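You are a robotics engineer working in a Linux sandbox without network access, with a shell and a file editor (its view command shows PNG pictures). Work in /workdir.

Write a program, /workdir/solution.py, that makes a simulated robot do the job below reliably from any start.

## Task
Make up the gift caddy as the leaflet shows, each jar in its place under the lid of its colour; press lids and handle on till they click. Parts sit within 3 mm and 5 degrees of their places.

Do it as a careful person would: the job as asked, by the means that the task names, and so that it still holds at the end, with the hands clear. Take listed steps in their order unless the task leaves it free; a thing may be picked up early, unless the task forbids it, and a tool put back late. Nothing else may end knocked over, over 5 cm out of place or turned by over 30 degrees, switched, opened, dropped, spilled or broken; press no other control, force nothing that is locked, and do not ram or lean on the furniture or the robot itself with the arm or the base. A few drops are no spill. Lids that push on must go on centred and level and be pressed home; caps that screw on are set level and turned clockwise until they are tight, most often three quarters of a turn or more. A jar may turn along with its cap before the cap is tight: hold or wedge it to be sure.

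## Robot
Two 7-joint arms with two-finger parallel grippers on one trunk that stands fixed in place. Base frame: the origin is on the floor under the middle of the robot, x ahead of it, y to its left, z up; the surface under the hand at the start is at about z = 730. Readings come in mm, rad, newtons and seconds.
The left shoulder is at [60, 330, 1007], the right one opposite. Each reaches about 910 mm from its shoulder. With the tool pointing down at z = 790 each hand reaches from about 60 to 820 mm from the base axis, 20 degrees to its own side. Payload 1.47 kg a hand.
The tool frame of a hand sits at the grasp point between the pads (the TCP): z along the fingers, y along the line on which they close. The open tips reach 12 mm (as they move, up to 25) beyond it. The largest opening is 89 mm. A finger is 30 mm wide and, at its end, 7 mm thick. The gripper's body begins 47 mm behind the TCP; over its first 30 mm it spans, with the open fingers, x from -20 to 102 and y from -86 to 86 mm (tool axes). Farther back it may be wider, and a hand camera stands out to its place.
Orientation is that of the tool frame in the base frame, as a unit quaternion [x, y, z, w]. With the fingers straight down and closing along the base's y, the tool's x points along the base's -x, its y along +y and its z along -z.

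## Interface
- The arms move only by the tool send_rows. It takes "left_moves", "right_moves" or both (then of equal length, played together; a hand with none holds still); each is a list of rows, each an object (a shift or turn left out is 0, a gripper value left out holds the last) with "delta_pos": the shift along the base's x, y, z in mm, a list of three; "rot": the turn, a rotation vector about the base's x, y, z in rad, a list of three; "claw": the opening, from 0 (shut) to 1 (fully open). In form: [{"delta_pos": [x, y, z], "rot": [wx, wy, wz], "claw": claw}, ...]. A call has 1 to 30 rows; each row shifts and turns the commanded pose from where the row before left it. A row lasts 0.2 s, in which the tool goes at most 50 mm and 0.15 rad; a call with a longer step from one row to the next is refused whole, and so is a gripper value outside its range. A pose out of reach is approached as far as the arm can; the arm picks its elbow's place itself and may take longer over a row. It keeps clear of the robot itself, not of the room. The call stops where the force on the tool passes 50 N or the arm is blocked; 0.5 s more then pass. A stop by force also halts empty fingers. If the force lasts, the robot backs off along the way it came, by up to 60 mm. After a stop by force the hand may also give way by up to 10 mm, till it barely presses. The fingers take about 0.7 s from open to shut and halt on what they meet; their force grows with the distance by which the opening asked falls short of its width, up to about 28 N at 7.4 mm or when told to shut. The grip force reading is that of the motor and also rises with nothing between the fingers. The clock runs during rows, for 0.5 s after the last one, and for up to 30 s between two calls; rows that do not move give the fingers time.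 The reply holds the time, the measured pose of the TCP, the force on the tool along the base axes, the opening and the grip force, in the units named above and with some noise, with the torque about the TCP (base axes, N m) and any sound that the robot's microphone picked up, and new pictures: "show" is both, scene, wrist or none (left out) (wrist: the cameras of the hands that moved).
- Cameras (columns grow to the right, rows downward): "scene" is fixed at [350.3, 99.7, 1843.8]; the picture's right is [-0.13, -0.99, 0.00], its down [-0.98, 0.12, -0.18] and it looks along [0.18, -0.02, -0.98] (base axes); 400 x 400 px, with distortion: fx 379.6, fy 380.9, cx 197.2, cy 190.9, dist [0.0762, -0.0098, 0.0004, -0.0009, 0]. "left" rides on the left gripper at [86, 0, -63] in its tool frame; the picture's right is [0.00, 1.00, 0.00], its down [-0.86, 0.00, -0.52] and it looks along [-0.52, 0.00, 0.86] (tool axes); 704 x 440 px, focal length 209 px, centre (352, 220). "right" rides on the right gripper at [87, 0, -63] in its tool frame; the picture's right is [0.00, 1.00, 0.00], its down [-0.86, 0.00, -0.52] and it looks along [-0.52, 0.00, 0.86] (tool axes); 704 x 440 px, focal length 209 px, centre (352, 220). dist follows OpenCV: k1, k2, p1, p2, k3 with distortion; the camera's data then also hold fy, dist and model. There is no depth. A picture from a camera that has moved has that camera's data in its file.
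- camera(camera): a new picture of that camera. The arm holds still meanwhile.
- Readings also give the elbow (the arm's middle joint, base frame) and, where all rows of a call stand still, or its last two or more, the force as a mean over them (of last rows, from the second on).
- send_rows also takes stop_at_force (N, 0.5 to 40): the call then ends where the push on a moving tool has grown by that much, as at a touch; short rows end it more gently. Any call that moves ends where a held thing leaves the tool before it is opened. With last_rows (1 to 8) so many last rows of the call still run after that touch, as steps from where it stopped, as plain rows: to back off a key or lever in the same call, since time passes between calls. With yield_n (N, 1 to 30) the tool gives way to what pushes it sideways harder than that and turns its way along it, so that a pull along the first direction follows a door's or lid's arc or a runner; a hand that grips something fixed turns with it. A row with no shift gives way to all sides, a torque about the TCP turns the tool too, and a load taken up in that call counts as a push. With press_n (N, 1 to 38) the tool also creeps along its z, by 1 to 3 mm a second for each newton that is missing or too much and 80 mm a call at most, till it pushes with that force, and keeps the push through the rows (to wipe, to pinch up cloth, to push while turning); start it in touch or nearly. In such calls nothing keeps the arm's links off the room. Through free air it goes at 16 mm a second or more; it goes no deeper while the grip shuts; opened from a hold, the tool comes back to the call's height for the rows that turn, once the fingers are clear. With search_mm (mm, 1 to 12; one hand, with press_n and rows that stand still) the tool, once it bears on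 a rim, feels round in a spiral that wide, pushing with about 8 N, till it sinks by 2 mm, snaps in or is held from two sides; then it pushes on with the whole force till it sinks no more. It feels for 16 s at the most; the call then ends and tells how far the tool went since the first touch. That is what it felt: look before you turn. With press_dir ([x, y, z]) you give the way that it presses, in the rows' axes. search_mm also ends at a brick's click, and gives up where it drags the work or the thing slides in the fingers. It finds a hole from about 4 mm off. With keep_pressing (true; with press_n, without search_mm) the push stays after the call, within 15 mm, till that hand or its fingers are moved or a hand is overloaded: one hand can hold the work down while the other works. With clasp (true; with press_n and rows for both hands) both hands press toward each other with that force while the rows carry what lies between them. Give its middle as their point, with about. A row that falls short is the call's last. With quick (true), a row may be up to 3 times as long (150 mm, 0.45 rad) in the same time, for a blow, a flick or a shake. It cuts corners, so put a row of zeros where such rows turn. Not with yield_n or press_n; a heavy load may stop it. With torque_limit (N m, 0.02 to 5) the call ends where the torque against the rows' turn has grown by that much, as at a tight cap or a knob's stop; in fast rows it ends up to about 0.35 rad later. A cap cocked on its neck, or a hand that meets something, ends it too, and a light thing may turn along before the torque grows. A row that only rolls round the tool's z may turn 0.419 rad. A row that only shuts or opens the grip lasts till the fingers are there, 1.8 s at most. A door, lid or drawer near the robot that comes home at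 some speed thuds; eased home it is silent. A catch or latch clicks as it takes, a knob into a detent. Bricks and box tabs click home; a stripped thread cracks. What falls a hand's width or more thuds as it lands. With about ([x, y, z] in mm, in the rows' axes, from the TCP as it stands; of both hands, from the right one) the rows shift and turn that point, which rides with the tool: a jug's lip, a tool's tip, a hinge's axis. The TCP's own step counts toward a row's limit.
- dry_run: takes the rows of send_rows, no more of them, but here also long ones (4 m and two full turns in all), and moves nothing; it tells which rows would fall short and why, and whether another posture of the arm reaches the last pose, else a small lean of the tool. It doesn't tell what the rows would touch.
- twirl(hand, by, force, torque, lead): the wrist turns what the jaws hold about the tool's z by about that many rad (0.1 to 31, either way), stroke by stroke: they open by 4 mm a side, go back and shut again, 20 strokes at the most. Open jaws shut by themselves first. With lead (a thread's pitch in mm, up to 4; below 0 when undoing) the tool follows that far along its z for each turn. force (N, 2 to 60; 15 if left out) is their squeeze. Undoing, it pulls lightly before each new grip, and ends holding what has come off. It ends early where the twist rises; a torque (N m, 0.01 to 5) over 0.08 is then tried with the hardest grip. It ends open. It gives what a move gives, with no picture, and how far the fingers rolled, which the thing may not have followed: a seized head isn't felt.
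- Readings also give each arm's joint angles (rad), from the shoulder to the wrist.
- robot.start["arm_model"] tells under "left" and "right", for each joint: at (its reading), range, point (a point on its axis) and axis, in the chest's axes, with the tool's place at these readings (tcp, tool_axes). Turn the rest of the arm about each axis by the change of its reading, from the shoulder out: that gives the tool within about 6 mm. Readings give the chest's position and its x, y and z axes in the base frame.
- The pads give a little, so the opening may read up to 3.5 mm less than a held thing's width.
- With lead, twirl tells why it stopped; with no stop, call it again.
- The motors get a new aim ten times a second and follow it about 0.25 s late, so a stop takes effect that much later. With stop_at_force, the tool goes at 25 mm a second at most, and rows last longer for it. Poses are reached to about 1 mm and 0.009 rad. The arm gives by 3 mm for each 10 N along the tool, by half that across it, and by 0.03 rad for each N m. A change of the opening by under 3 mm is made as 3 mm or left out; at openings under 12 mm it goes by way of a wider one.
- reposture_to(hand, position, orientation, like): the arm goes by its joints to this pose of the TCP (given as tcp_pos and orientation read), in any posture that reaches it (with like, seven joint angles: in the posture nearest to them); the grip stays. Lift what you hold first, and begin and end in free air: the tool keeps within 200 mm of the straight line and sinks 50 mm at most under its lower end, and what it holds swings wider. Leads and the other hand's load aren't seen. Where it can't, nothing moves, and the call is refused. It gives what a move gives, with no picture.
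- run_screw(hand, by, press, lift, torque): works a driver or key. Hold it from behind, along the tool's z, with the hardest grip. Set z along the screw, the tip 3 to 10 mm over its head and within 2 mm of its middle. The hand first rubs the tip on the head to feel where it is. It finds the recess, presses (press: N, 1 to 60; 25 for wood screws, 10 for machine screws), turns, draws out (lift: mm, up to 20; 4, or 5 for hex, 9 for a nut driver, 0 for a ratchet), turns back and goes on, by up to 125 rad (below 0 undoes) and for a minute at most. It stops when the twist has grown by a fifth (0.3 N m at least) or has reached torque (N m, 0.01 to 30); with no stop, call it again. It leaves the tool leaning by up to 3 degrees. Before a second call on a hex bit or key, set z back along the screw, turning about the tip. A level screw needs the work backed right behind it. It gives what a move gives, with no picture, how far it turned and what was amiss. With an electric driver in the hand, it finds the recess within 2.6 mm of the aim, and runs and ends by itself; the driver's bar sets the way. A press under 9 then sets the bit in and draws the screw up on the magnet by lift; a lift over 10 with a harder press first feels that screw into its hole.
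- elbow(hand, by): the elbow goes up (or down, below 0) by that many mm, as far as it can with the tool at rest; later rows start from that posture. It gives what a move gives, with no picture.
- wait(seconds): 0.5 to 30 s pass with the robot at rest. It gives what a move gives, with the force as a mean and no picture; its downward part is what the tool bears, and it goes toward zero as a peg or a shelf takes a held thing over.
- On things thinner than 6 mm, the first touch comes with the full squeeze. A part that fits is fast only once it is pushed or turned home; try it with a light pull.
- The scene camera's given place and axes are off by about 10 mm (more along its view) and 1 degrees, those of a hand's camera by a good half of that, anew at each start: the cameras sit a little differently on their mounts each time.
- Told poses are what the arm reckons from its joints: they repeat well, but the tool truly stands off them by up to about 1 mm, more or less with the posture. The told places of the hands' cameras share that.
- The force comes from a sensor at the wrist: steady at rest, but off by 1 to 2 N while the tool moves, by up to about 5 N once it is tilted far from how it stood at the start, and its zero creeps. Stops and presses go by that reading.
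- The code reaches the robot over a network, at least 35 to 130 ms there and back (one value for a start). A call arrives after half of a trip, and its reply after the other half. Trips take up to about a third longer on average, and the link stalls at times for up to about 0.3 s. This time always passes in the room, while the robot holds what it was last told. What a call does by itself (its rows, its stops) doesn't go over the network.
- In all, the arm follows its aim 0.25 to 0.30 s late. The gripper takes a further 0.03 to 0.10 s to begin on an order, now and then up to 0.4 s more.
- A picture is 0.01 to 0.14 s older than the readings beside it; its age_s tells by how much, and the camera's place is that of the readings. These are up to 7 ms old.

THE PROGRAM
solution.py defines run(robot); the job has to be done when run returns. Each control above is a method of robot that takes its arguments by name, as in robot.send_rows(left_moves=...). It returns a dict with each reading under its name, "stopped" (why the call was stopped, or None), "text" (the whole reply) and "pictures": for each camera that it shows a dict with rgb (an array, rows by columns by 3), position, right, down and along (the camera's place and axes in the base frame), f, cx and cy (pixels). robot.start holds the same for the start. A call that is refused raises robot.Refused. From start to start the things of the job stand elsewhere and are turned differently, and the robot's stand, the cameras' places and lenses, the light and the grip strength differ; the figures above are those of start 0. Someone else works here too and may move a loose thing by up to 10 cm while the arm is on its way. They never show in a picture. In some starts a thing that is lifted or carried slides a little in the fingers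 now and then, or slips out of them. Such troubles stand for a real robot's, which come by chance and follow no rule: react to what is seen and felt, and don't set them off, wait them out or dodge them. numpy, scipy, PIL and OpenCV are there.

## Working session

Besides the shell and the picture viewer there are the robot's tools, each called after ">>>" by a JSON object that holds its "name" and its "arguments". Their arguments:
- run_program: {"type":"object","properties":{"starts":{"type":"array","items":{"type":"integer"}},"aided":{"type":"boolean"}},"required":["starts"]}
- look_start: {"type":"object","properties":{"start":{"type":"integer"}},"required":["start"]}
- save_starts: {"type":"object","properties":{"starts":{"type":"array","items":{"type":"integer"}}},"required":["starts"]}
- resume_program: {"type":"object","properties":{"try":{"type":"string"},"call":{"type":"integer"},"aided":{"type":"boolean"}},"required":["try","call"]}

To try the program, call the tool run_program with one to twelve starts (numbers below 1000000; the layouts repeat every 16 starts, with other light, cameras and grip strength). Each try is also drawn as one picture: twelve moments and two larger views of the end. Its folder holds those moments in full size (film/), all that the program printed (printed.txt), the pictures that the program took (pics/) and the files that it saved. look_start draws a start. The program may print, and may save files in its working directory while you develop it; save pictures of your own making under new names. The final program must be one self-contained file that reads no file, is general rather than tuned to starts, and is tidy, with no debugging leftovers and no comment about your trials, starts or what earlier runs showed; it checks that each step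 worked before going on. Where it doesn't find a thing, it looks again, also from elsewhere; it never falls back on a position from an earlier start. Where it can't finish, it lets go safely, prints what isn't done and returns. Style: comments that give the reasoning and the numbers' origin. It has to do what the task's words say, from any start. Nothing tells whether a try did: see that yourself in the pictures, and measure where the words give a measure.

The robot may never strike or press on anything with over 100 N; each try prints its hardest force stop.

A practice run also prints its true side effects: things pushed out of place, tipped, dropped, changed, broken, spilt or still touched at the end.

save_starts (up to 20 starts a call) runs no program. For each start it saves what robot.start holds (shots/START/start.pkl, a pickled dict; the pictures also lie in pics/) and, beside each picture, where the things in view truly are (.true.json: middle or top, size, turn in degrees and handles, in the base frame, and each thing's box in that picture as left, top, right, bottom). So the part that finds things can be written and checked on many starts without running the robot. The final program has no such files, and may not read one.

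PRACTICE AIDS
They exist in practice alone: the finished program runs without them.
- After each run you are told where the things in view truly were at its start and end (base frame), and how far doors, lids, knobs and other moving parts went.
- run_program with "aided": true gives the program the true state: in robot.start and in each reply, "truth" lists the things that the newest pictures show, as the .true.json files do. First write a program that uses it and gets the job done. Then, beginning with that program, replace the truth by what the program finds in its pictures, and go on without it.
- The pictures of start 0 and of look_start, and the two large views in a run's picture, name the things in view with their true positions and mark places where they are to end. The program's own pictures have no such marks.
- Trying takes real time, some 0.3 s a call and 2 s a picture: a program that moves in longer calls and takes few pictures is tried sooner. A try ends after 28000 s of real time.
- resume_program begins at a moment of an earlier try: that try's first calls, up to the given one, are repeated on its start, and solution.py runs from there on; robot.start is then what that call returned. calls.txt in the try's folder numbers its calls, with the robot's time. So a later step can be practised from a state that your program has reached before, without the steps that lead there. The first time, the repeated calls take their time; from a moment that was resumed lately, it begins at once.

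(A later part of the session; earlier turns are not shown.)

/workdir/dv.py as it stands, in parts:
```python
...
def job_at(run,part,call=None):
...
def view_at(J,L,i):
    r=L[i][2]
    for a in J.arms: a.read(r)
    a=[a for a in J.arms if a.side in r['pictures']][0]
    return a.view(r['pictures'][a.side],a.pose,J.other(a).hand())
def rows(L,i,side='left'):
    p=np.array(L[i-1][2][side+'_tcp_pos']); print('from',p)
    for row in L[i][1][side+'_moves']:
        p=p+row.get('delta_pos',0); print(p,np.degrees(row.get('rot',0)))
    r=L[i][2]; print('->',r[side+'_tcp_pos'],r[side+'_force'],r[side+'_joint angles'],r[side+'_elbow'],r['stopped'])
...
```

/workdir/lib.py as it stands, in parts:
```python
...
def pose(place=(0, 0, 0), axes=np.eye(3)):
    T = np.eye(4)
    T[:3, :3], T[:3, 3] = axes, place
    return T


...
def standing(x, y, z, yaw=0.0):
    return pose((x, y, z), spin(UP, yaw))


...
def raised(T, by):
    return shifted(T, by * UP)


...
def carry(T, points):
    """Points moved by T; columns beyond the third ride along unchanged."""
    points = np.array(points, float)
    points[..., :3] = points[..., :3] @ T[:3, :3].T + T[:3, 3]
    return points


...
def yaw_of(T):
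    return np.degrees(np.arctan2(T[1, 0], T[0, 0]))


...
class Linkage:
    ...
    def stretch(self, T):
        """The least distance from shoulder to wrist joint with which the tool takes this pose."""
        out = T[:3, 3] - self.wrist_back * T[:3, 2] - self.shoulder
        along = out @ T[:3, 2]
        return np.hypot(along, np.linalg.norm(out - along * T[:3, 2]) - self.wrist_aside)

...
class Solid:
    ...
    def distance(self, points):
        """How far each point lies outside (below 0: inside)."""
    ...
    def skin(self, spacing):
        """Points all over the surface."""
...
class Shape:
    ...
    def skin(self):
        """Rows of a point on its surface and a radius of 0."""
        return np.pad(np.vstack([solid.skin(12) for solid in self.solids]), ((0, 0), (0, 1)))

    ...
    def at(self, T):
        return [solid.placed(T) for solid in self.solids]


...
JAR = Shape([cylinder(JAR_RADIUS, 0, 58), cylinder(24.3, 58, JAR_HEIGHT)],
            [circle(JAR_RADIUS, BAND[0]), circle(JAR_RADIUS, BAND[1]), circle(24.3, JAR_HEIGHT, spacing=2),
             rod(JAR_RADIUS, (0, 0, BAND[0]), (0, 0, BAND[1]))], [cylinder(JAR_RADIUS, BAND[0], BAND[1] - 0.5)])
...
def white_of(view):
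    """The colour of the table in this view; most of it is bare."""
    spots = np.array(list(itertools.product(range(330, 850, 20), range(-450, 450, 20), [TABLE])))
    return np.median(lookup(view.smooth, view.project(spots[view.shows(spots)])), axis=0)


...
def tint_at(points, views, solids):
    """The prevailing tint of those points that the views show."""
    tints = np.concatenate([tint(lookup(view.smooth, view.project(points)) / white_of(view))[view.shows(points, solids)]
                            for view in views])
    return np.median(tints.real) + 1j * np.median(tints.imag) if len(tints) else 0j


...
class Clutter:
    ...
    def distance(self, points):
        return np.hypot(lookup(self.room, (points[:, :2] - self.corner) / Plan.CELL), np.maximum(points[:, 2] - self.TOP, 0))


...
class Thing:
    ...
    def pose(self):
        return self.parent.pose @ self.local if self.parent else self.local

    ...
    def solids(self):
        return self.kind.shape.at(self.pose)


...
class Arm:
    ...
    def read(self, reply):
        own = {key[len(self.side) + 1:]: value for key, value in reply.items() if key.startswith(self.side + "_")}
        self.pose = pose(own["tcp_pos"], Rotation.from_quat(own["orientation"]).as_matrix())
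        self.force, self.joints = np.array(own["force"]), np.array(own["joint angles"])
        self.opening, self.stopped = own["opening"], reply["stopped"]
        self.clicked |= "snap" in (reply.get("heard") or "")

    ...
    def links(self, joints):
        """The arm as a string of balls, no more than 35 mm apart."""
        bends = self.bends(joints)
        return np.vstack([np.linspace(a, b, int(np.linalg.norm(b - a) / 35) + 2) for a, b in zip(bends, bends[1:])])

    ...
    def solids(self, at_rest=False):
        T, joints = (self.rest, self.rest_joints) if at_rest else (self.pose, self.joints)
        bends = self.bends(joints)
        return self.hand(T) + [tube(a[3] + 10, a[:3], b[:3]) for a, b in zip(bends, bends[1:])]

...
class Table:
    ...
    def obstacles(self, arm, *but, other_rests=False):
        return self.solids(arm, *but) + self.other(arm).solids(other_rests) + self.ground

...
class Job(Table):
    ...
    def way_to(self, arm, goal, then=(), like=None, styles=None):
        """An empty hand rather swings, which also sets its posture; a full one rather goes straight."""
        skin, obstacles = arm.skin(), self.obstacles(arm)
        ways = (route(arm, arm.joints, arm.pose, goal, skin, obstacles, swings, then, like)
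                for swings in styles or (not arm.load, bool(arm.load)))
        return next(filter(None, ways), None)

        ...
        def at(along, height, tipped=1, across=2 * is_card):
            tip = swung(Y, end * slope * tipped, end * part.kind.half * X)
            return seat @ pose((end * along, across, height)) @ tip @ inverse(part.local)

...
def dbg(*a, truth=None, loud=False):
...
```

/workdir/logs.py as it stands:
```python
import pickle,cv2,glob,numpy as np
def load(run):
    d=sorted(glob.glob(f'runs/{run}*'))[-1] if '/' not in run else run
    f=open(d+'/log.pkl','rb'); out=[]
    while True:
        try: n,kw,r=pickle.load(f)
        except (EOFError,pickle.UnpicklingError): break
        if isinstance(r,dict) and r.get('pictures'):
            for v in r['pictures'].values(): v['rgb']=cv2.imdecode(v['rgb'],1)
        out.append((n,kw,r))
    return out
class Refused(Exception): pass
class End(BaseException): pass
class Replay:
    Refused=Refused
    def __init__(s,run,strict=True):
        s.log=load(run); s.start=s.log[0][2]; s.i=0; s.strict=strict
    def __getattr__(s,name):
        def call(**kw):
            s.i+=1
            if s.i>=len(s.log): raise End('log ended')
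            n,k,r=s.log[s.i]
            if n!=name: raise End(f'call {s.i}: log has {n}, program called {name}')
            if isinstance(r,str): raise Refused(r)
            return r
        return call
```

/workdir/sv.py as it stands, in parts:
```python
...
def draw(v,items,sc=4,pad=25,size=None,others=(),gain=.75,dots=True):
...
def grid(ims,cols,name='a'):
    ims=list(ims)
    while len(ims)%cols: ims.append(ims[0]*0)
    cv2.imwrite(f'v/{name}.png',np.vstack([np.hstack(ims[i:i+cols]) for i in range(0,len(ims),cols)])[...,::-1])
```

View /workdir/runs/018_start27/film.png

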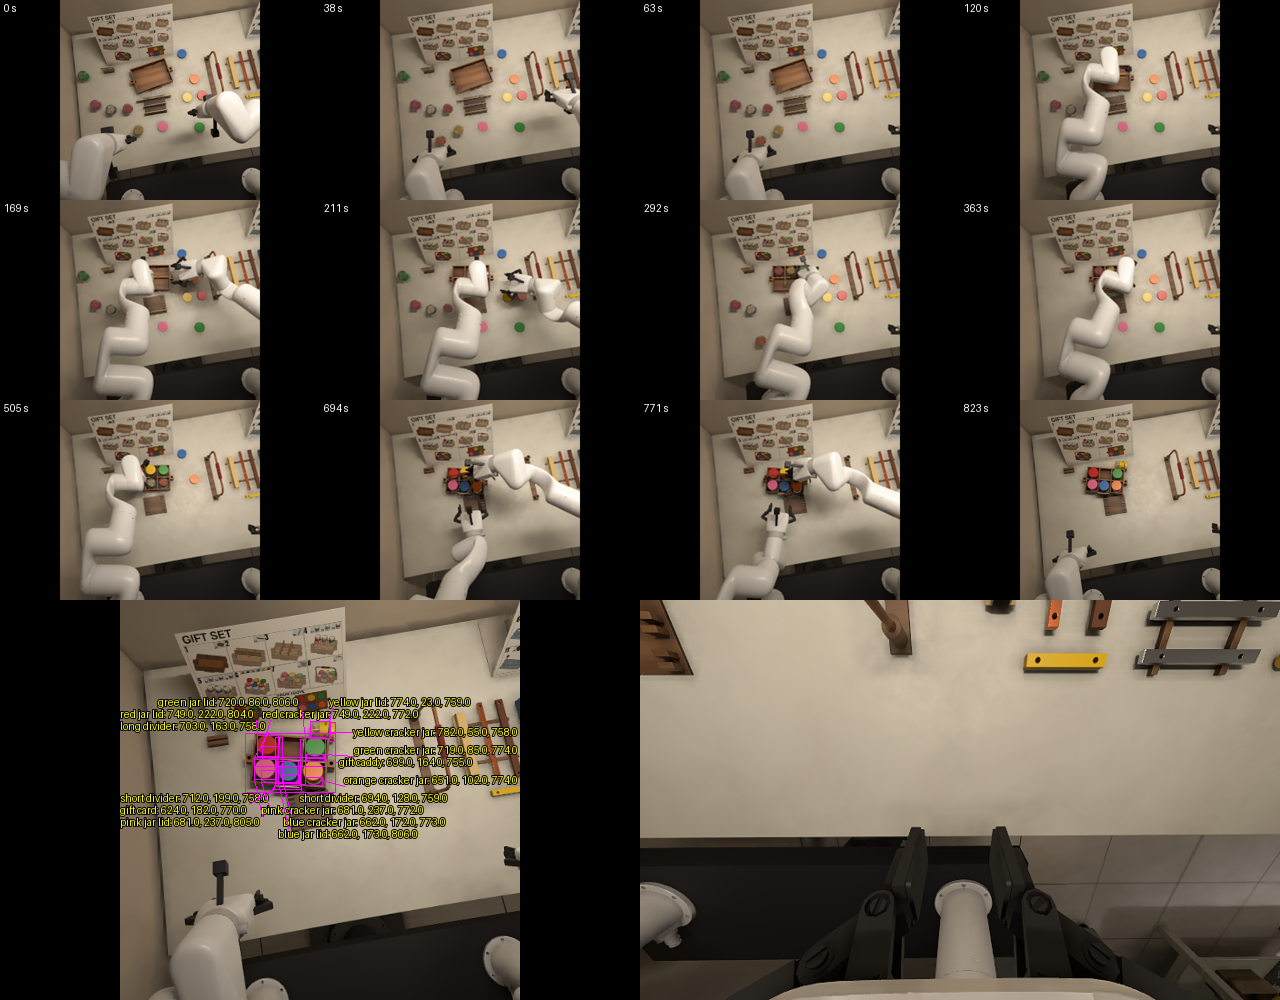

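```bash
cd /workdir && grep -v ' press ' runs/018_start27/dbg.txt | awk '$1>=300 && $1<=375' | cut -c1-170; cat > t_tmp.py <<'E'
from dv import *
import logs
L=logs.load('runs/018_start27')
for i in range(325,348):
    n,kw,r=L[i]; s='left' if 'left_moves' in kw or kw.get('hand')=='left' else 'right'
    print(i,n,s,len(kw.get(s+'_moves',[])),np.array(r[s+'_tcp_pos']),np.array(r[s+'_force']),r[s+'_opening'],r['stopped'], [(t['centre']) for t in r.get('truth',[]) if t['name'] in('gift caddy','yellow cracker jar')] if r.get('pictures') else '')
E
python t_tmp.py
```

```text
306   588    [heard] snap
309   592 card: left cost 14.7 tilt 13 x 28 yaw -90 -> -98 [-0.   0.9  0.   1.   0.   1.  -1.6]
313   600   fit card: 0.81 [-0.1 -0.8  0. ] [ 0.   0.   0.4]  ERR [-0.   0.2  0. ]
315   604   gripped 4.0 [-0.1  0.   0.8] [-1.9 -0.2  0.7]
318   610   in hand 0.75 4.3 3.2 0.9  ERR [ 0.6  0.4  3.6]
322   616   fit card: 0.69 [-0.2 -1.5 -4.3] [-1.2  0.2 -0. ]  ERR [ 0.5  0.5 -0.7]
322   616   fit caddy: 0.81 [ 0.5  0.4  0. ] [ 0.   0.   0.3]  ERR [ 0.4  0.1 -0. ]
324   624   entered True [ 2.6  1.8  5.5] [-0.1 -0.7  0.6]
325   625   flush [-1.   1.8  7.1] [-0.3 -3.  -0.5] False
326   632   level [-1.8  1.8  2.3] [-0.8 -2.7  0.4] False
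327   632   lowered [ 0.8  1.8 -1.4] [ 0.2 -1.   0.4] False
331   637   fit caddy: 0.83 [ 0.3  1.   0. ] [ 0.   0.  -0.5]  ERR [-0.3  0.  -0. ]
331   637   fit card: 0.66 [-0.  -0.3 -0.2] [-0.3  0.   0. ]  ERR [-0.1 -0.4 -0.2]
331   637 handle: right cost 13.2 tilt 45 x -38 yaw -0 -> 82 [ 0.5  0.2 -0.5  2.2 -1.6 -0.   1.6]
337   648   fit handle: 0.71 [-0.2 -0.5  0. ] [ 0.   0.   0.1]
339   652   gripped 15.9 [-0.9  0.   0. ] [-0.1 -0.3 -0.1]
342   660   in hand 0.2 -4.7 4.4 2.4
345   666   fit handle: 0.28 [ -4.2 -27.7  -5.9] [-7.6  1.2 -0.1]
345   666   fit handle: 0.13 [ 0.2 -0.1 -0.3] [ 0.1  0.1 -0. ]
345   666   fit caddy: 0.18 [-0.2 -1.6  0. ] [ 0.   0.  -0.2]  ERR [-14.5 -43.6  -0. ]
345   666 TROUBLE the caddy has been moved
346   668 find again caddy
351   678   candidate [ 698.8  160.2  730. ] 0.4 True
353   681   in hand 0.18 2.5 4.9 2.2
357   690   fit handle: 0.16 [ -5.7 -27.4  -4.7] [-7.8  1.6  0. ]
357   690   fit handle: 0.15 [ 0.3 -0.1 -0. ] [ 0.1  0.1  0.1]
357   690   fit caddy: 0.68 [ 0.9  1.7  0. ] [ 0.   0.   0.2]  ERR [ 0.8 -0.3 -2. ]
360   694   lowered [ 1.3 -1.4 56.4] [ 1.7  3.4 -8.9] True
362   696   lowered [ 0.9 -2.  55.9] [ 1.5  3.6 -8.8] True
364   699   lowered [ 1.5 -0.1 54.7] [ 1.6  3.7 -8.8] True
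366   701   lowered [ 2.6 -1.4 54.1] [ 1.6  3.8 -8.9] True
368   703   lowered [-0.3 -1.2 53. ] [ 1.4  3.6 -8.7] True
370   706   lowered [ 1.2 -1.3 52.6] [ 1.6  3.5 -8.4] True
372   708   lowered [ 0.5 -1.6 51.6] [ 1.6  3.6 -8.4] True
372   708 TROUBLE the handle doesn't go into its sockets
375   712   in hand 0.14 3.7 0.2 1.4
325 send_rows left 3 [635.5 122.3 839.8] [-0.2 -3.6 -0.5] 2.4 None 
326 send_rows left 29 [633.8 109.6 831.3] [-0.7 -3.3  0.4] 2.4 None 
327 send_rows left 2 [632.7 109.9 827.7] [ 0.3 -1.6  0.4] 2.4 None 
328 send_rows left 1 [632.4 110.3 827.2] [ 0.2 -0.2 -0.2] 12.8 None 
329 send_rows left 4 [632.2 110.3 872. ] [ 0.3 -1.1 -0.6] 12.8 None 
330 send_rows left 2 [632.4 110.3 871.8] [ 0.6 -0.6 -0.4] 12.8 None [[710.0, 126.0, 753.0], [750.0, 121.0, 771.0]]
331 send_rows right 2 [467.  153.4 855.7] [ 0.4 -0.2  0.4] 88.4 None [[710.0, 126.0, 753.0], [750.0, 121.0, 771.0]]
332 reposture_to left 0 [349.6 319.7 979.9] [ 0.7 -0.4 -0.9] 12.8 None 
333 send_rows right 1 [466.9 153.4 855.7] [ 0.4 -0.4  0.4] 50.4 None 
334 send_rows right 3 [467.3 152.5 930.5] [ 0.4 -0.6  0.3] 50.4 None 
335 reposture_to right 0 [ 622.1 -238.9  930.3] [ 0.4 -0.4  0.2] 50.4 None 
336 send_rows right 2 [ 621.5 -240.   924.1] [ 0.4 -0.5  0.4] 50.4 None 
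337 send_rows right 2 [ 621.5 -241.1  924. ] [ 0.5 -0.4  0.4] 50.4 None [[710.0, 126.0, 753.0], [750.0, 121.0, 771.0]]
338 send_rows right 11 [ 622.1 -239.5  880.1] [ 0.5 -0.2  0.4] 50.4 None 
339 send_rows right 1 [ 622.3 -239.9  879.6] [ 0.4 -0.7  0.3] 15.9 None 
340 send_rows right 4 [ 621.9 -239.7  894.7] [ 0.9 -0.3  0. ] 15.9 None 
341 send_rows right 20 [710.1  87.6 935.7] [ 0.4 -3.3  2.3] 16.8 None 
342 send_rows right 2 [710.2  87.1 935.2] [ 0.5 -3.5  2.5] 16.8 None [[724.0, 168.0, 753.0], [770.0, 167.0, 771.0]]
343 reposture_to left 0 [545.4 131.2 885.8] [ 2.1 -0.1 -3.7] 12.8 None 
344 send_rows left 1 [545.5 131.4 885.8] [ 2.1 -0.1 -3.6] 88.8 None 
345 send_rows left 2 [545.4 131.4 885.8] [ 2.  -0.1 -3.8] 88.8 None [[724.0, 168.0, 753.0], [770.0, 167.0, 771.0]]
346 send_rows right 3 [709.1  88.6 958.9] [ 0.5  0.6 -4.9] 15.9 None 
347 reposture_to left 0 [553.5 175.6 883.9] [ 1.6 -0.3 -1.7] 88.8 None 
```

```bash
cd /workdir && cat > t_tmp.py <<'E'
from dv import *
J,L=job_at('018_start27',16,340)
rows(L,341,'right')
grid([logs_img for logs_img in [L[i][2]['pictures'][s]['rgb'] for i,s in ((337,'right'),(342,'right'),(345,'left'),(331,'right'))]],2)
E
cat sv.py | head -30; python t_tmp.py
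```

```text
import logs,pickle,glob,numpy as np
from lib import *
RUNS={s:(f'010_start{s}' if s<3 else f'011_start{s}') for s in range(15)}
def tool_of(r,h): return pose(r[h+'_tcp_pos'],Rotation.from_quat(r[h+'_orientation']).as_matrix())
def cam_of(p): return pose(p['position'],Rotation.from_matrix(np.array([p['right'],p['down'],p['along']]).T).as_matrix())
def survey(s):
    L=logs.load(RUNS[s]); out={'left':[],'right':[]}; T={}
    for n,kw,r in L:
        for t in r.get('truth') or []: T[t['name']+(str(int(t['centre'][0])) if 'short' in t['name'] else '')]=t
        if n=='camera':
            h=kw['camera']
            if h!='scene': out[h].append((r['pictures'][h],tool_of(last,h)))
        else: last=r
    return out,T,L[0][2]
def views(s,per_view=False):
    C=pickle.load(open('cal.pkl','rb')); o,T,st=survey(s); V={}
    for h in o:
        mount,pts,cams=C[s,h]
        V[h]=[View(p,c if per_view else t@mount,[b.placed(t) for b in fingers(88.8)+HAND_BODY[:1]]) for (p,t),c in zip(o[h],cams)]
    return V,T
def strength(view,edges,T,solids):
    p,w=view.outline(edges,T); ok=view.shows(p,solids)
    if not ok.any(): return np.zeros(0)
    p,w=p[ok],w[ok]; px=view.project(p); a=unit(view.project(p+w)-px); n=a[:,::-1]*(1,-1)
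    c1,c2=lookup(view.smooth,px+.5*n),lookup(view.smooth,px-.5*n); g=np.linalg.norm(c1-c2,axis=1)/(np.linalg.norm(c1+c2,axis=1)/2+60)
    return g/(g+.05)
def true_pose(t):
    n=t['name']; c=np.array(t['centre']); yaw=t['yaw']
    if 'caddy' in n:
        T=standing(c[0],c[1],730,yaw+90); return shifted(T,4*T[:3,0])
from [ 621.9 -239.7  894.7]
[ 621.9 -239.7  917.2] [0. 0. 0.]
[ 621.9 -239.7  939.7] [0. 0. 0.]
[ 621.9 -239.7  969.7] [0. 0. 0.]
[ 628.1 -216.2  969.7] [-0.  -0.   5.9]
[ 634.2 -192.8  969.7] [-0.  -0.   5.9]
[ 640.4 -169.3  969.7] [-0.  -0.   5.9]
[ 646.6 -145.9  969.7] [-0.  -0.   5.9]
[ 652.7 -122.4  969.7] [-0.  -0.   5.9]
[658.9 -99.  969.7] [-0.  -0.   5.9]
[665.1 -75.5 969.7] [-0.  -0.   5.9]
[671.2 -52.1 969.7] [-0.  -0.   5.9]
[677.4 -28.6 969.7] [-0.  -0.   5.9]
[683.6  -5.2 969.7] [-0.  -0.   5.9]
[689.8  18.3 969.7] [-0.  -0.   5.9]
[695.9  41.7 969.7] [-0.  -0.   5.9]
[702.1  65.2 969.7] [-0.  -0.   5.9]
[708.3  88.7 969.7] [-0.  -0.   5.9]
[708.3  88.7 969.7] [-0.  0.  0.]
[708.3  88.7 951.6] [-0.  0.  0.]
[708.3  88.7 933.6] [-0.  0.  0.]
-> [710.1, 87.6, 935.7] [0.4, -3.3, 2.3] [-0.044, 1.023, 0.86, 1.148, -0.045, 0.726, -1.063] [329.9, -301.9, 1130.1] None
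```

```bash
cd /workdir && sed -n 30,70p sv.py; cat logs.py
```

```text
        T=standing(c[0],c[1],730,yaw+90); return shifted(T,4*T[:3,0])
    return standing(c[0],c[1],t['foot_top_z'][0],yaw)
def snap(run,name,k=0,opening=60):
    C=pickle.load(open('cal.pkl','rb')); p=pickle.load(open(sorted(glob.glob(f'runs/{run}*/snap*_{name}.pkl'))[k],'rb'))
    t=pose(p['tcp'],Rotation.from_quat(p['quat']).as_matrix()); v=View(p,t@C[0,p['hand']][0],[b.placed(t) for b in fingers(opening)+HAND_BODY[:1]]); v.tool=t
    return v
def draw(v,items,sc=4,pad=25,size=None,others=(),gain=.75,dots=True):
    P=np.vstack([v.project(v.outline(sh.edges,T)[0]) for sh,T in items]); lo=np.clip(P.min(0)-pad,0,None).astype(int); hi=np.minimum(P.max(0)+pad,(704,440)).astype(int)
    if (hi-lo).min()<5: return np.zeros((size or 100,size or 100,3),np.uint8)
    if size: sc=size/(hi-lo).max()
    im=cv2.resize((255*(v.rgb[lo[1]:hi[1],lo[0]:hi[0]]/255.)**gain).astype(np.uint8),None,fx=sc,fy=sc,interpolation=cv2.INTER_CUBIC)
    for sh,T in items if dots else []:
        p=v.outline(sh.edges,T)[0]; ok=v.shows(p,sh.at(T)+list(others))
        for q in (v.project(p[ok])-lo+.5)*sc-.5: cv2.circle(im,tuple((q*16).astype(int)),14,(0,255,255),-1,cv2.LINE_AA,4)
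    if size: im=cv2.copyMakeBorder(im[:size,:size],0,max(0,size-im.shape[0]),0,max(0,size-im.shape[1]),0)
    return im
def grid(ims,cols,name='a'):
    ims=list(ims)
    while len(ims)%cols: ims.append(ims[0]*0)
    cv2.imwrite(f'v/{name}.png',np.vstack([np.hstack(ims[i:i+cols]) for i in range(0,len(ims),cols)])[...,::-1])
import pickle,cv2,glob,numpy as np
def load(run):
    d=sorted(glob.glob(f'runs/{run}*'))[-1] if '/' not in run else run
    f=open(d+'/log.pkl','rb'); out=[]
    while True:
        try: n,kw,r=pickle.load(f)
        except (EOFError,pickle.UnpicklingError): break
        if isinstance(r,dict) and r.get('pictures'):
            for v in r['pictures'].values(): v['rgb']=cv2.imdecode(v['rgb'],1)
        out.append((n,kw,r))
    return out
class Refused(Exception): pass
class End(BaseException): pass
class Replay:
    Refused=Refused
    def __init__(s,run,strict=True):
        s.log=load(run); s.start=s.log[0][2]; s.i=0; s.strict=strict
    def __getattr__(s,name):
        def call(**kw):
            s.i+=1
            if s.i>=len(s.log): raise End('log ended')
            n,k,r=s.log[s.i]
            if n!=name: raise End(f'call {s.i}: log has {n}, program called {name}')
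            if isinstance(r,str): raise Refused(r)
            return r
        return call
```

View /workdir/v/a.png

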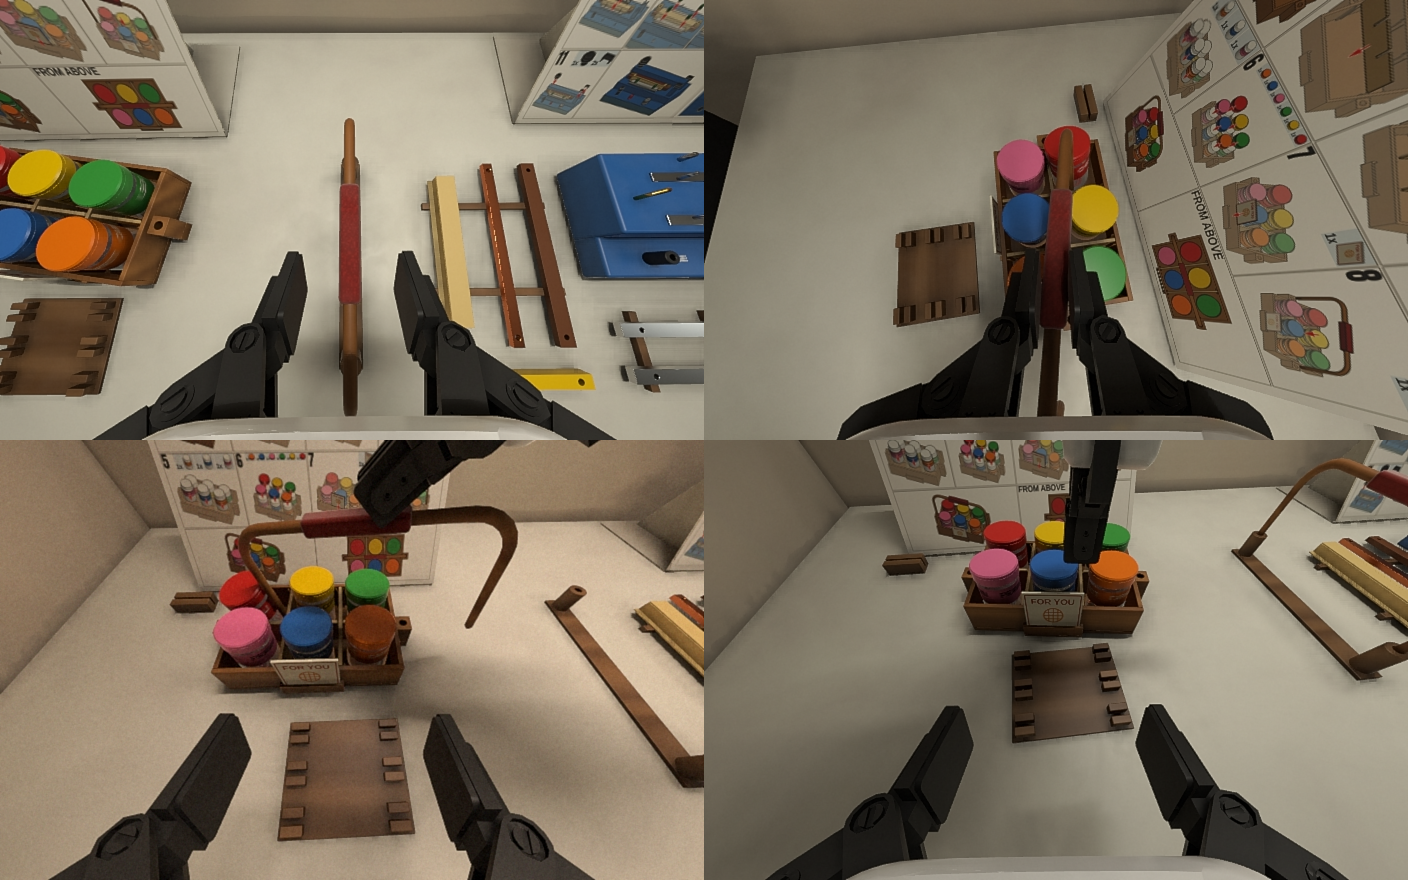

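```bash
cd /workdir && cat > t_slips.py <<'E'
import logs,sys,glob,numpy as np
np.set_printoptions(precision=0,suppress=True)
for d in sorted(sum((glob.glob(f'runs/{p}*') for p in sys.argv[1:]),[])):
    txt=open(d+'/dbg.txt').read()
    if 'left the tool' not in txt: continue
    L=logs.load(d)
    for i,(n,kw,r) in enumerate(L):
        if isinstance(r,dict) and r.get('stopped') and 'left the tool' in r['stopped']:
            s='left' if 'left_moves' in kw or kw.get('hand')=='left' else 'right'
            j=max(k for k in range(i) if L[k][1].get(s+'_moves',[{}])[0].get('claw')==0)
            g=np.array(L[j][2][s+'_tcp_pos']); p=np.array(r[s+'_tcp_pos'])
            nm=[l for l in txt.split('\n') if l.startswith(f'{i:3d}') and 'slipped' in l]
            nm=nm[0].split('the ')[1].split(' slipped')[0] if nm else '?'
            nxt=next(x[2] for x in L[i:] if isinstance(x[2],dict) and x[2].get('truth'))['truth'] if L[0][2].get('truth') else []
            k=nm.split()[-1].replace('jar','cracker')
            c=[(t['centre'],t['yaw']) for t in nxt if k in t['name'] and (k not in('lid','cracker') or nm.split()[0] in t['name']) and np.linalg.norm(np.array(t['centre'])[:2]-p[:2])<120]
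            print(d[5:],i,nm,'grip',g,'moved',p-g,'dt',round(r['t']-L[j][2]['t'],1),'call dt',round(r['t']-L[i-1][2]['t'],1),r['stopped'][:18],r.get('heard'),r[s+'_opening'],c)
E
python t_slips.py 016 017 018; grep -v ' press ' runs/018_start17/dbg.txt | tail -22 | cut -c1-170;  grep -v ' press ' runs/018_start28/dbg.txt | awk '$1>=72 && $1<=101' | cut -c1-170
```

```text
016_start6 82 second short divider grip [510. 108. 782.] moved [23. -7. 65.] dt 3.0 call dt 1.6 stopped in row 5 ( None 0.0 [([510.0, 83.0, 754.0], -90.0)]
018_start22 297 orange lid grip [484. -88. 756.] moved [117. 101.  67.] dt 2.3 call dt 2.3 stopped in row 7 ( None 0.0 []
018_start25 40 long divider grip [590. 181. 779.] moved [53. -1. 48.] dt 3.1 call dt 1.6 stopped in row 4 ( None 0.0 [([591.0, 179.0, 754.0], -90.0), ([550.0, 180.0, 754.0], -90.0)]
018_start27 187 red lid grip [ 556. -156.  758.] moved [14. 35. 77.] dt 1.9 call dt 1.9 stopped in row 5 ( None 0.0 [([566.0, -156.0, 737.0], -103.0)]
018_start28 80 second short divider grip [510. 108. 781.] moved [23. -7. 46.] dt 2.8 call dt 1.4 stopped in row 4 ( None 0.0 [([479.0, 79.0, 734.0], -90.0)]
 33    64 dividers [ 550.1   80.2  734. ] -90.0 0.68
 33    64 card [ 809.7  326.1  734. ] 89.5 0.57
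 33    64 handle [ 660.  -290.2  734. ] -0.1 0.68
 33    64 [('red', 878, 428), ('yellow', 731, 438), ('green', 565, 258), ('pink', 427, 250), ('blue', 623, 368), ('orange', 522, 384)]
 33    64 [('red', 464, -176), ('yellow', 583, -216), ('green', 423, 170), ('pink', 442, 78), ('blue', 622, -111), ('orange', 492, -55)]
 33    64 handle: right cost 14.9 tilt 45 x -38 yaw -0 -> 83 [-1.4  0.6  1.4  2.3 -1.8  0.5  1.4]
 33    64 long divider: left cost 12.8 tilt 12 x -59 yaw -90 -> -99 [ 0.2  0.4  0.   1.9  0.3  0.8 -1.5]
 36    84   fit long divider: 0.88 [-0.2 -0.2  0. ] [ 0.  0. -0.]  ERR [-0.1  0.3  0. ]
 38    88   gripped 4.1 [ 0.   0.   0.7] [-0.2 -0.1  0.1]
 41    93   in hand 0.16 -1.2 1.4 0.5  ERR [ 9.3 -2.8 14.3]
 43    97   fit long divider: 0.23 [  1.1   6.3 -14. ] [ 2.6 -0.4  0. ]  ERR [ 10.2   2.5   0.3]
 43    97   fit caddy: 0.06 [-0.4  5.6  0. ] [ 0.   0.  -2.3]  ERR [-56.    4.6   0. ]
 43    97 TROUBLE the caddy has been moved
 44    98 find again caddy
 52   112   candidate [ 793.2   98.2  730. ] 0.62 True
 52   112 TROUBLE the long divider can't be brought to its place
 53   114 TROUBLE the long divider can't be brought to its place
 54   115 TROUBLE the long divider can't be brought to its place
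 55   116 TROUBLE the long divider can't be brought to its place
 56   117 TROUBLE the long divider can't be brought to its place
 58   125   lowered [ 0.7 -0.4 60.9] [ 0.  -0.2 -1.5] True
 65   137 cpu 21
 72   152   fit caddy: 0.53 [-1.1  0.5  0. ] [ 0.   0.   0.4]  ERR [-0.2  0.1 -0. ]
 72   152   fit first short divider: 0.63 [-0.4  0.  -0.2] [ 0.   0.1  0. ]  ERR [-0.4  0.6 -0.2]
 72   152 second short divider: left cost 9.2 tilt 12 x -27 yaw -90 -> -5 [ 0.3  0.3  0.1  2.2  0.3  0.6 -1.4]
 76   160   fit second short divider: 0.87 [ 0.6 -0.3  0. ] [ 0.   0.   0.1]  ERR [ 0.  0.  0.]
 78   164   gripped 4.1 [ 0.2 -0.   0.1] [-0.1  0.2  0.3]
 80   167    [stop] stopped in row 4 (left hand): the held thing left the tool; the commanded pose is now the measured one
 80   167 TROUBLE the second short divider slipped out of the fingers
 80   167 find again second short divider
 85   175   candidate [ 741.7  123.   734. ] 0.79 True
 85   175 second short divider: left cost 13.9 tilt 12 x -27 yaw -95 -> -5 [ 0.2  1.   0.   0.9  0.2  1.2 -1.5]
 88   180   fit second short divider: 0.87 [-2.4  2.4  0. ] [ 0.  0.  0.]  ERR [ 0.3  2.4 -2. ]
 90   184   gripped 4.1 [ 0.3  0.   0.3] [ 0.1  0.   0.2]
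 93   192   in hand 0.55 -0.4 0.8 0.2  ERR [-2.3  0.4 -1.2]
 95   196   fit second short divider: 0.64 [ 0.5 -0.   2.1] [ 0.   0.3 -0. ]  ERR [-1.7  0.3  0.9]
 95   196   fit caddy: 0.74 [-0.2  0.1  0. ] [ 0.   0.   0.1]  ERR [-0.4  0.2 -0. ]
 97   200   entered True [ 2.6 -0.  38.3] [ 0.  -0.2 -0.4]
 98   202   flush [-1.7  0.7 39.2] [ 2.  -0.3 -0.4] False
 99   205   level [ 0.3 -1.  36.3] [-2.3  0.2  4.3] False
100   208   lowered [ 0.4 -0.7 11.1] [ 0.5 -0.5  0.5] True
100   208 TROUBLE the second short divider doesn't go into its slot
```

```bash
cd /workdir && cat > t_tmp.py <<'E'
from dv import *
L=logs.load('runs/018_start17')
rows(L,40,'left')
for i in (36,41,43,52): print(i,[(t['name'][:6],t['centre'],t['yaw'],t.get('foot_top_z')) for t in L[i][2]['truth'] if t['name'] in('gift caddy','long divider')])
grid([L[i][2]['pictures'][s]['rgb'] for i,s in ((41,'left'),(43,'right'))],2)
E
python t_tmp.py; grep candidate runs/018_start22/dbg.txt
```

```text
from [589.9 140.2 797.1]
[589.9 140.2 827.1] [0. 0. 0.]
[589.9 140.2 827.1] [0. 0. 0.]
[621.1 143.6 828.9] [ 0.  -0.1 -1.8]
[652.3 146.9 830.7] [ 0.  -0.1 -1.8]
[683.5 150.3 832.4] [ 0.  -0.1 -1.8]
[714.8 153.6 834.2] [ 0.  -0.1 -1.8]
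[746. 157. 836.] [ 0.  -0.1 -1.8]
[746. 157. 836.] [0. 0. 0.]
[746. 157. 836.] [0. 0. 0.]
-> [745.6, 157.6, 836.5] [-1.4, 0.3, 0.4] [0.143, 1.035, 0.086, 0.857, 0.141, 1.248, -1.581] [335.0, 286.0, 1112.0] None
36 [('gift c', [732.0, 98.0, 753.0], -100.0, [730.0, 776.0]), ('long d', [590.0, 80.0, 754.0], -90.0, [734.0, 774.0])]
41 [('gift c', [788.0, 100.0, 753.0], -104.0, [730.0, 776.0]), ('long d', [728.0, 101.0, 795.0], -101.0, [776.0, 815.0])]
43 [('gift c', [788.0, 100.0, 753.0], -104.0, [730.0, 776.0]), ('long d', [728.0, 101.0, 795.0], -101.0, [776.0, 815.0])]
52 [('gift c', [788.0, 100.0, 753.0], -104.0, [730.0, 776.0]), ('long d', [733.0, 101.0, 817.0], -99.0, [797.0, 838.0])]
302   568   candidate [518.6 -46.3 730. ] 0.76 True
```

View /workdir/v/a.png

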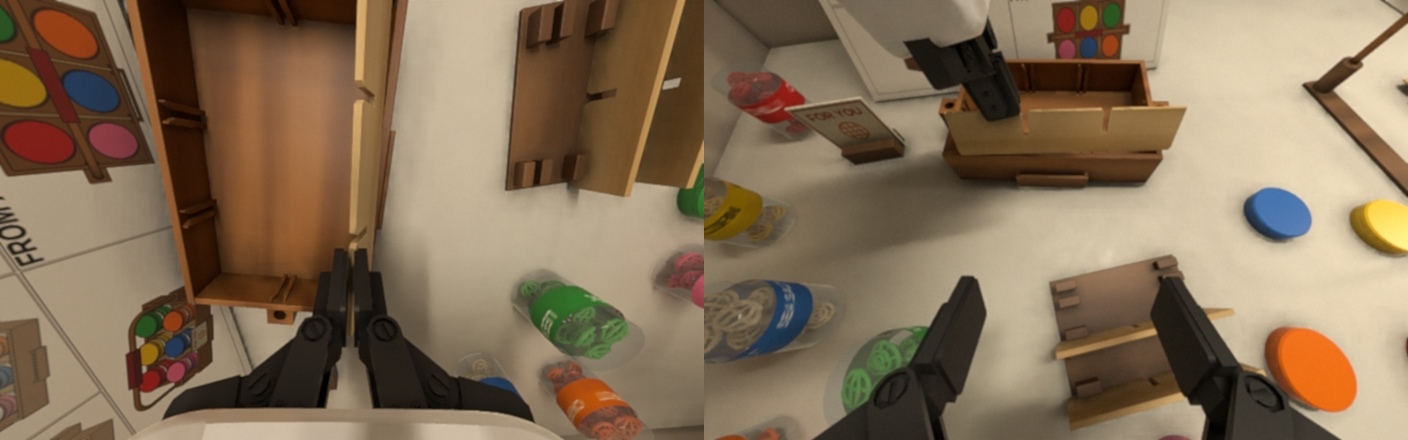

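```bash
cd /workdir && cat > t_inhand.py <<'E'
import glob,re,sys,numpy as np
for d in sorted(sum((glob.glob(f'runs/{p}*') for p in sys.argv[1:]),[])):
    out=[];name='';n=0
    for l in open(d+'/dbg.txt'):
        m=re.match(r' *\d+ +\d+ ([a-z ]+): (left|right) cost',l)
        if m: name=m[1]
        m=re.match(r' *(\d+) +\d+ +in hand (\S+) (\S+) (\S+) (\S+)(?:  ERR \[(.*)\])?',l)
        if m:
            n+=1
            e=np.array(m[6].split(),float) if m[6] else None
            if (e is not None and np.linalg.norm(e)>2.5) or (e is None and (float(m[2])<.4 or float(m[4])>3)): out.append(f"{m[1]} {name} s{m[2]} {e if e is not None else m.groups()[2:5]}")
    print(d[5:],n,' | '.join(out[:6]))
E
python t_inhand.py 016 017 018
```

```text
016_start0 0 
016_start1 0 
016_start2 0 
016_start4 0 
016_start5 0 
016_start6 0 
016_start7 0 
016_start8 0 
017_start0 17 284 card s0.3 [0.4 1.3 3. ]
017_start10 18 294 card s0.53 [1.2 1.1 2. ]
017_start11 16 100 red jar s0.49 [ 0.4 -0.2  3.2] | 288 card s0.42 [ 0.8 -0.3  2.5]
017_start12 10 
017_start13 17 333 card s0.33 [1.3 1.9 3.5]
017_start14 13 
017_start15 10 
017_start2 17 365 card s0.74 [ 0.9 -1.   3.2]
017_start3 17 
017_start4 17 292 card s0.56 [1.  0.6 3. ]
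017_start6 6 
017_start9 17 83 second short divider s0.55 [ 2.9 -0.6 11.9] | 305 card s0.7 [1.  0.6 3.4]
018_start17 1 41 long divider s0.16 [ 9.3 -2.8 14.3]
018_start18 17 359 card s0.53 [ 0.6 -1.   3.1]
018_start21 17 315 card s0.4 [ 1.  -1.4  2.7]
018_start22 17 
018_start23 17 299 card s0.76 [1.4 2.9 3. ]
018_start24 19 51 long divider s0.65 [0.3 0.2 2.9] | 333 card s0.35 [ 1.3 -0.7  2.8]
018_start25 6 
018_start26 18 
018_start27 22 97 second short divider s0.65 [ 1.1 -0.8 11.6] | 318 card s0.75 [0.6 0.4 3.6] | 342 handle s0.2 ('-4.7', '4.4', '2.4') | 353 handle s0.18 ('2.5', '4.9', '2.2') | 375 handle s0.14 ('3.7', '0.2', '1.4') | 395 handle s0.18 ('3.3', '0.2', '1.6')
018_start28 7 93 second short divider s0.55 [-2.3  0.4 -1.2] | 103 second short divider s0.48 [-0.6  0.7 -9. ] | 113 second short divider s0.52 [-0.7  0.7 -8.8] | 123 second short divider s0.54 [-0.8  0.1 -9. ] | 133 second short divider s0.5 [ 0.   0.1 -9.4]
018_start30 16 307 card s0.74 [-0.2 -1.1  2.3]
018_start31 17 316 card s0.82 [ 1.6 -0.2  3.2]
```

```bash
cd /workdir && grep -v ' press ' runs/018_start25/dbg.txt | awk '$1>=143 && $1<=168' | cut -c1-170; echo;  grep -v ' press ' runs/018_start30/dbg.txt | awk '$1>=300' | cut -c1-170 | head -16; echo; grep -v ' press ' runs/018_start24/dbg.txt | awk '($1>=36 && $1<=58)||($1>=232 && $1<=248)' | cut -c1-170; echo; grep -v ' press ' runs/018_start26/dbg.txt | awk '($1>=108 && $1<=128)' | cut -c1-170
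```

```text
148   315   fit pink jar: 0.63 [-0.2 -0.1  0. ] [ 0.  0.  0.]  ERR [ 0.3  0.5  0. ]
150   319   no grip 0.0 None [ 0.2  0.  -0.3]
152   322 TROUBLE the fingers missed the pink jar
152   322 pink jar: left cost 5.3 tilt 0 x 0 yaw 15 -> 0 [-0.3  0.4 -0.   1.9  0.   0.8 -0. ]
154   325   fit pink jar: 0.07 [-2.4 -4.2  0. ] [ 0.  0.  0.]  ERR [ 82.9 -19.6   0. ]
154   325 TROUBLE the pink jar has been moved
154   325 find again pink jar
159   332   candidate [ 491.7  497.5  730. ] 0.67 False
159   332   candidate [ 519.3  363.5  730. ] 0.65 False
159   332   candidate [ 688.3  382.5  730. ] 0.61 False
159   332   candidate [ 721.8  365.7  730. ] 0.32 False
159   332   candidate [ 678.4  386.3  730. ] 0.24 False
159   332   candidate [ 509.1  391.7  730. ] 0.2 False
161   337   candidate [ 688.9  382.6  730. ] 0.63 False
161   337   candidate [ 519.4  363.5  730. ] 0.61 False
161   337   candidate [ 491.9  497.5  730. ] 0.59 False
161   337   candidate [ 510.3  388.4  730. ] 0.22 False
161   337   candidate [ 695.8  436.1  730. ] 0.13 False
161   337   candidate [ 563.3  392.   730. ] 0.08 False
161   337 TROUBLE can't find the pink jar
161   337 find again pink jar
165   344   candidate [ 519.5  363.1  730. ] 0.71 False
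165   344   candidate [ 492.   497.3  730. ] 0.66 False
165   344   candidate [ 689.   382.3  730. ] 0.66 False
165   344   candidate [ 721.8  365.9  730. ] 0.27 False
165   344   candidate [ 674.   391.4  730. ] 0.26 False
165   344   candidate [ 509.5  397.6  730. ] 0.18 False
167   350   candidate [ 689.2  382.3  730. ] 0.65 False
167   350   candidate [ 519.5  363.2  730. ] 0.64 False
167   350   candidate [ 492.2  497.4  730. ] 0.59 False
167   350   candidate [ 696.6  431.5  730. ] 0.11 False
167   350   candidate [ 562.3  393.9  730. ] 0.1 False
167   350   candidate [ 469.2  375.5  730. ] 0.09 False
167   350 TROUBLE can't find the pink jar
167   350 find again pink jar

302   563   fit card: 0.84 [ 2.5 -1.7  0. ] [ 0.  0.  2.]  ERR [-1.  -1.9  0. ]
304   567   gripped 4.2 [-0.1 -0.   0.5] [-1.4  0.  -0.1]
307   573   in hand 0.74 4.5 6.8 5.2  ERR [-0.2 -1.1  2.3]
312   582   fit card: 0.66 [ 0.2  0.8 -2.6] [-0.1  0.   0. ]  ERR [ 0.1 -0.2 -0.3]
312   582   fit caddy: 0.78 [-0.1  0.   0. ] [ 0.  0.  0.]  ERR [-0.4 -0.8 -0. ]
314   590   entered True [ 2.   1.5  5.7] [ 0.1 -0.2  0.1]
315   591   flush [-0.6  1.7  7. ] [-1.  -2.4  0. ] False
316   598   level [-0.6  2.4  1.5] [-3.6 -1.7  0.8] False
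317   599   lowered [ 2.3  0.2 -0.4] [-0.6 -2.7  1.6] False
321   603   fit caddy: 0.78 [-0.  0.  0.] [ 0.   0.  -0.4]  ERR [-0.4 -0.7 -0. ]
321   603   fit card: 0.57 [-0.  -0.   1.5] [ 0. -0.  0.]  ERR [-1.2  0.   1.5]
321   603 handle: right cost 12.5 tilt 45 x -38 yaw 0 -> 75 [-1.4  0.6  1.4  2.3 -1.8  0.5  1.4]
321   603 TROUBLE the left hand has no clear way
321   603 handle: right cost 12.5 tilt 45 x -38 yaw 0 -> 75 [-1.4  0.6  1.4  2.3 -1.8  0.5  1.4]
321   603 TROUBLE the left hand has no clear way
321   603 handle: right cost 12.5 tilt 45 x -38 yaw 0 -> 75 [-1.4  0.6  1.4  2.3 -1.8  0.5  1.4]

 36    86   fit long divider: 0.96 [-0.8 -0.7  0. ] [ 0.   0.  -0.3]  ERR [ 0.  -0.1  0. ]
 38    90   gripped 4.0 [ 0.6 -0.   0.2] [-0.1  0.7 -0.1]
 41    95   in hand 0.64 0.5 0.3 0.9  ERR [ 0.1  0.3 -0.7]
 43   100   fit long divider: 0.59 [ 0.   0.7  3. ] [ 0.6 -0.   0. ]  ERR [ 0.2  0.8  2.3]
 43   100   fit caddy: 0.56 [ 0.3 -0.4  0. ] [ 0.   0.   0.2]  ERR [ 0.3 -0.6  0. ]
 45   105   entered True [  2.1   0.4  38.7] [ 0.   0.   0.2]
 46   106   flush [-1.6  0.6 38.8] [ 0.2 -0.9  0.6] False
 47   109   level [-0.8  0.  32.3] [ 0.2 -1.1  0.6] False
 48   112   lowered [ 0.6 -0.3  3.7] [-2.9  0.8  7.3] False
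 48   112 TROUBLE the long divider doesn't go into its slot
 51   116   in hand 0.65 2.0 1.9 1.7  ERR [ 0.3  0.2  2.9]
 53   118   fit long divider: 0.62 [ 0.  0. -1.] [-0.2  0.  -0. ]  ERR [ 0.3  0.2  1.9]
 53   118   fit caddy: 0.54 [-0.6  1.1  0. ] [ 0.  0. -0.]  ERR [-0.3 -0.4  0. ]
 55   122   entered True [ 2.  -0.2 38. ] [-0.3  0.2  0.2]
 56   124   flush [-2.  -0.5 38.6] [-0.2 -1.3  0.4] False
 57   126   level [  0.1   0.1  32.5] [-0.1  0.2 -0.1] False
 58   129   lowered [ 0.5  0.   2.1] [-1.9  0.2  4.6] False
233   464   gripped 57.4 [ 0.6  0.  -0.2] [ 0.2  0.1  1. ]
235   468   in hand 0.79 0.5 1.9 3.3  ERR [ 0.8 -0.1 -0. ]
238   474   fit green lid: 0.85 [-0.5 -0.3  0.3] [-0.8  1.5  0. ]  ERR [ 0.5 -0.3  0.2]
238   474   fit caddy: 0.63 [ 1.2 -0.   0. ] [ 0.   0.  -0.2]  ERR [ 0.8 -0.1  0. ]
238   474   fit green jar: 0.55 [-0.3  1.1  0. ] [ 0.  0.  0.]  ERR [-0.2  1.5  0. ]
240   479   lowered [  0.9   0.1  10.4] [-0.2 -0.1  0.1] True
240   479 TROUBLE the green lid caught on the jar's rim
243   483   in hand 0.74 0.2 1.7 4.7  ERR [ 1.2  0.2 -0.1]
245   485   fit green lid: 0.77 [-0.1 -0.1  0. ] [-0.4  0.7  0. ]  ERR [ 1.2  0.2 -0.1]
245   485   fit caddy: 0.60 [ 0.4  0.3  0. ] [ 0.   0.  -0.1]  ERR [ 1.1  0.2  0. ]
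245   485   fit green jar: 0.55 [-0.2 -0.   0. ] [ 0.  0. -0.]  ERR [-0.2  1.6  0. ]
247   491   lowered [ 0.6 -0.9  2.5] [ 0.1 -0.3  0.5] True

108   245   gripped 4.0 [ 0.1  0.   0.1] [-0.1 -0.3 -0.1]
111   253   in hand 0.81 -0.6 0.4 0.2  ERR [-0.2 -0.4 -0.4]
113   257   fit second short divider: 0.81 [ 0.5  0.  -0.1] [-0.  0.  0.]  ERR [ 0.2 -0.4 -0.4]
113   257   fit caddy: 0.80 [-0.7  0.2  0. ] [ 0.   0.   0.1]  ERR [-0.7 -1.  -0. ]
115   262   entered True [ 2.7 -0.2 37.6] [ 0.  -0.1  0.1]
116   263   flush [-1.6  0.4 40.1] [ 2.8 -0.3  1.3] False
117   266   level [-1.4 -0.7 32.1] [-0.3  0.1  0.2] False
118   268   lowered [-0.8 -0.4 29.6] [-0.3 -0.1 -0.2] True
118   268 TROUBLE the second short divider doesn't go into its slot
121   272   in hand 0.79 -0.4 0.6 0.1  ERR [ 0.1 -1.  -0.5]
123   274   fit second short divider: 0.79 [-0.2  0.   0.3] [-0.   0.1 -0. ]  ERR [ 0.  -1.  -0.2]
123   274   fit caddy: 0.81 [-2.  -0.5  0. ] [ 0.   0.  -0.4]  ERR [ 0.3 -0.5 -0. ]
125   278   entered True [  2.3   0.1  38.1] [-0.1  0.1  0.2]
126   279   flush [-2.  -0.6 39.7] [ 1.9  0.3  0.6] False
127   283   level [-0.6  0.4 32.8] [ 0.1 -0.2  0.4] False
128   286   lowered [ 1.1  0.  -0.1] [ 0.8 -1.   1.9] False
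```

```bash
cd /workdir && cat > t_tmp.py <<'E'
from dv import *
J,L=job_at('018_start30',16,321)
a=J.arms[0]; print(a.pose[:3,3],yaw_of(a.pose),a.joints,a.opening,a.linkage.stretch(a.pose)); b=J.arms[1]; print(b.pose[:3,3])
obs=J.obstacles(a)
for h in (0,15,45,80):
    sk=carry(raised(a.pose,h),a.skin()); d=[(s.distance(sk[:,:3])-sk[:,3]).min() for s in obs]; i=int(np.argmin(d)); print(h,round(min(d),1),obs[i].T[:3,3],obs[i].half, a.linkage.stretch(raised(a.pose,h)))
sk=a.links(a.joints); d=[(s.distance(sk[:,:3])-sk[:,3]).min() for s in obs]; i=int(np.argmin(d)); print('links',round(min(d),1),obs[i].T[:3,3],obs[i].half)
print(J.way_to(a,a.rest)); print(J.way_to(b,b.rest) is not None)
J,L=job_at('018_start25',6,159)
V=[view_at(J,L,i) for i in range(155,168) if L[i][2].get('pictures')]
t=J.jars[3]; T=standing(491.7,497.5,730)
for v in V: 
    f=tint_at(carry(T,t.kind.painted),[v],t.kind.shape.at(T)+J.solids(t)); print(v.eye,abs(f).round(2),np.degrees(np.angle(f)).round(), white_of(v))
grid([draw(v,[(JAR,T)],size=300) for v in V[:4]]+[cv2.resize(v.rgb,(300,300)) for v in V[:4]],4)
E
python t_tmp.py
```

```text
[652.6 115.  871.5] -104.54000818317195 [ 0.3  0.6  0.1  1.4 -0.1  1.1 -1.4] 12.9 562.8407466351157
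[500.6 203.7 854.1]
0 37.6 [699.8 129.6 802.5] [28.2 28.2  6.5] 562.8407466351157
15 52.6 [699.8 129.6 802.5] [28.2 28.2  6.5] 565.9759856806553
45 82.6 [699.8 129.6 802.5] [28.2 28.2  6.5] 573.373377854358
80 114.1 [466.1 217.4 959.5] [37. 46. 21.] 583.8363947711665
links 41.4 [ 277.7  166.6 1073. ] [52.  52.  88.1]
None
True
[ 505.4  459.7 1014.1] 0.07 -8.0 [204.8 184.9 159.4]Traceback (most recent call last):
  File "/workdir/t_tmp.py", line 13, in <module>
    f=tint_at(carry(T,t.kind.painted),[v],t.kind.shape.at(T)+J.solids(t)); print(v.eye,abs(f).round(2),np.degrees(np.angle(f)).round(), white_of(v))
                                                                                       ^^^^^^^^^^^^
AttributeError: 'float' object has no attribute 'round'
```

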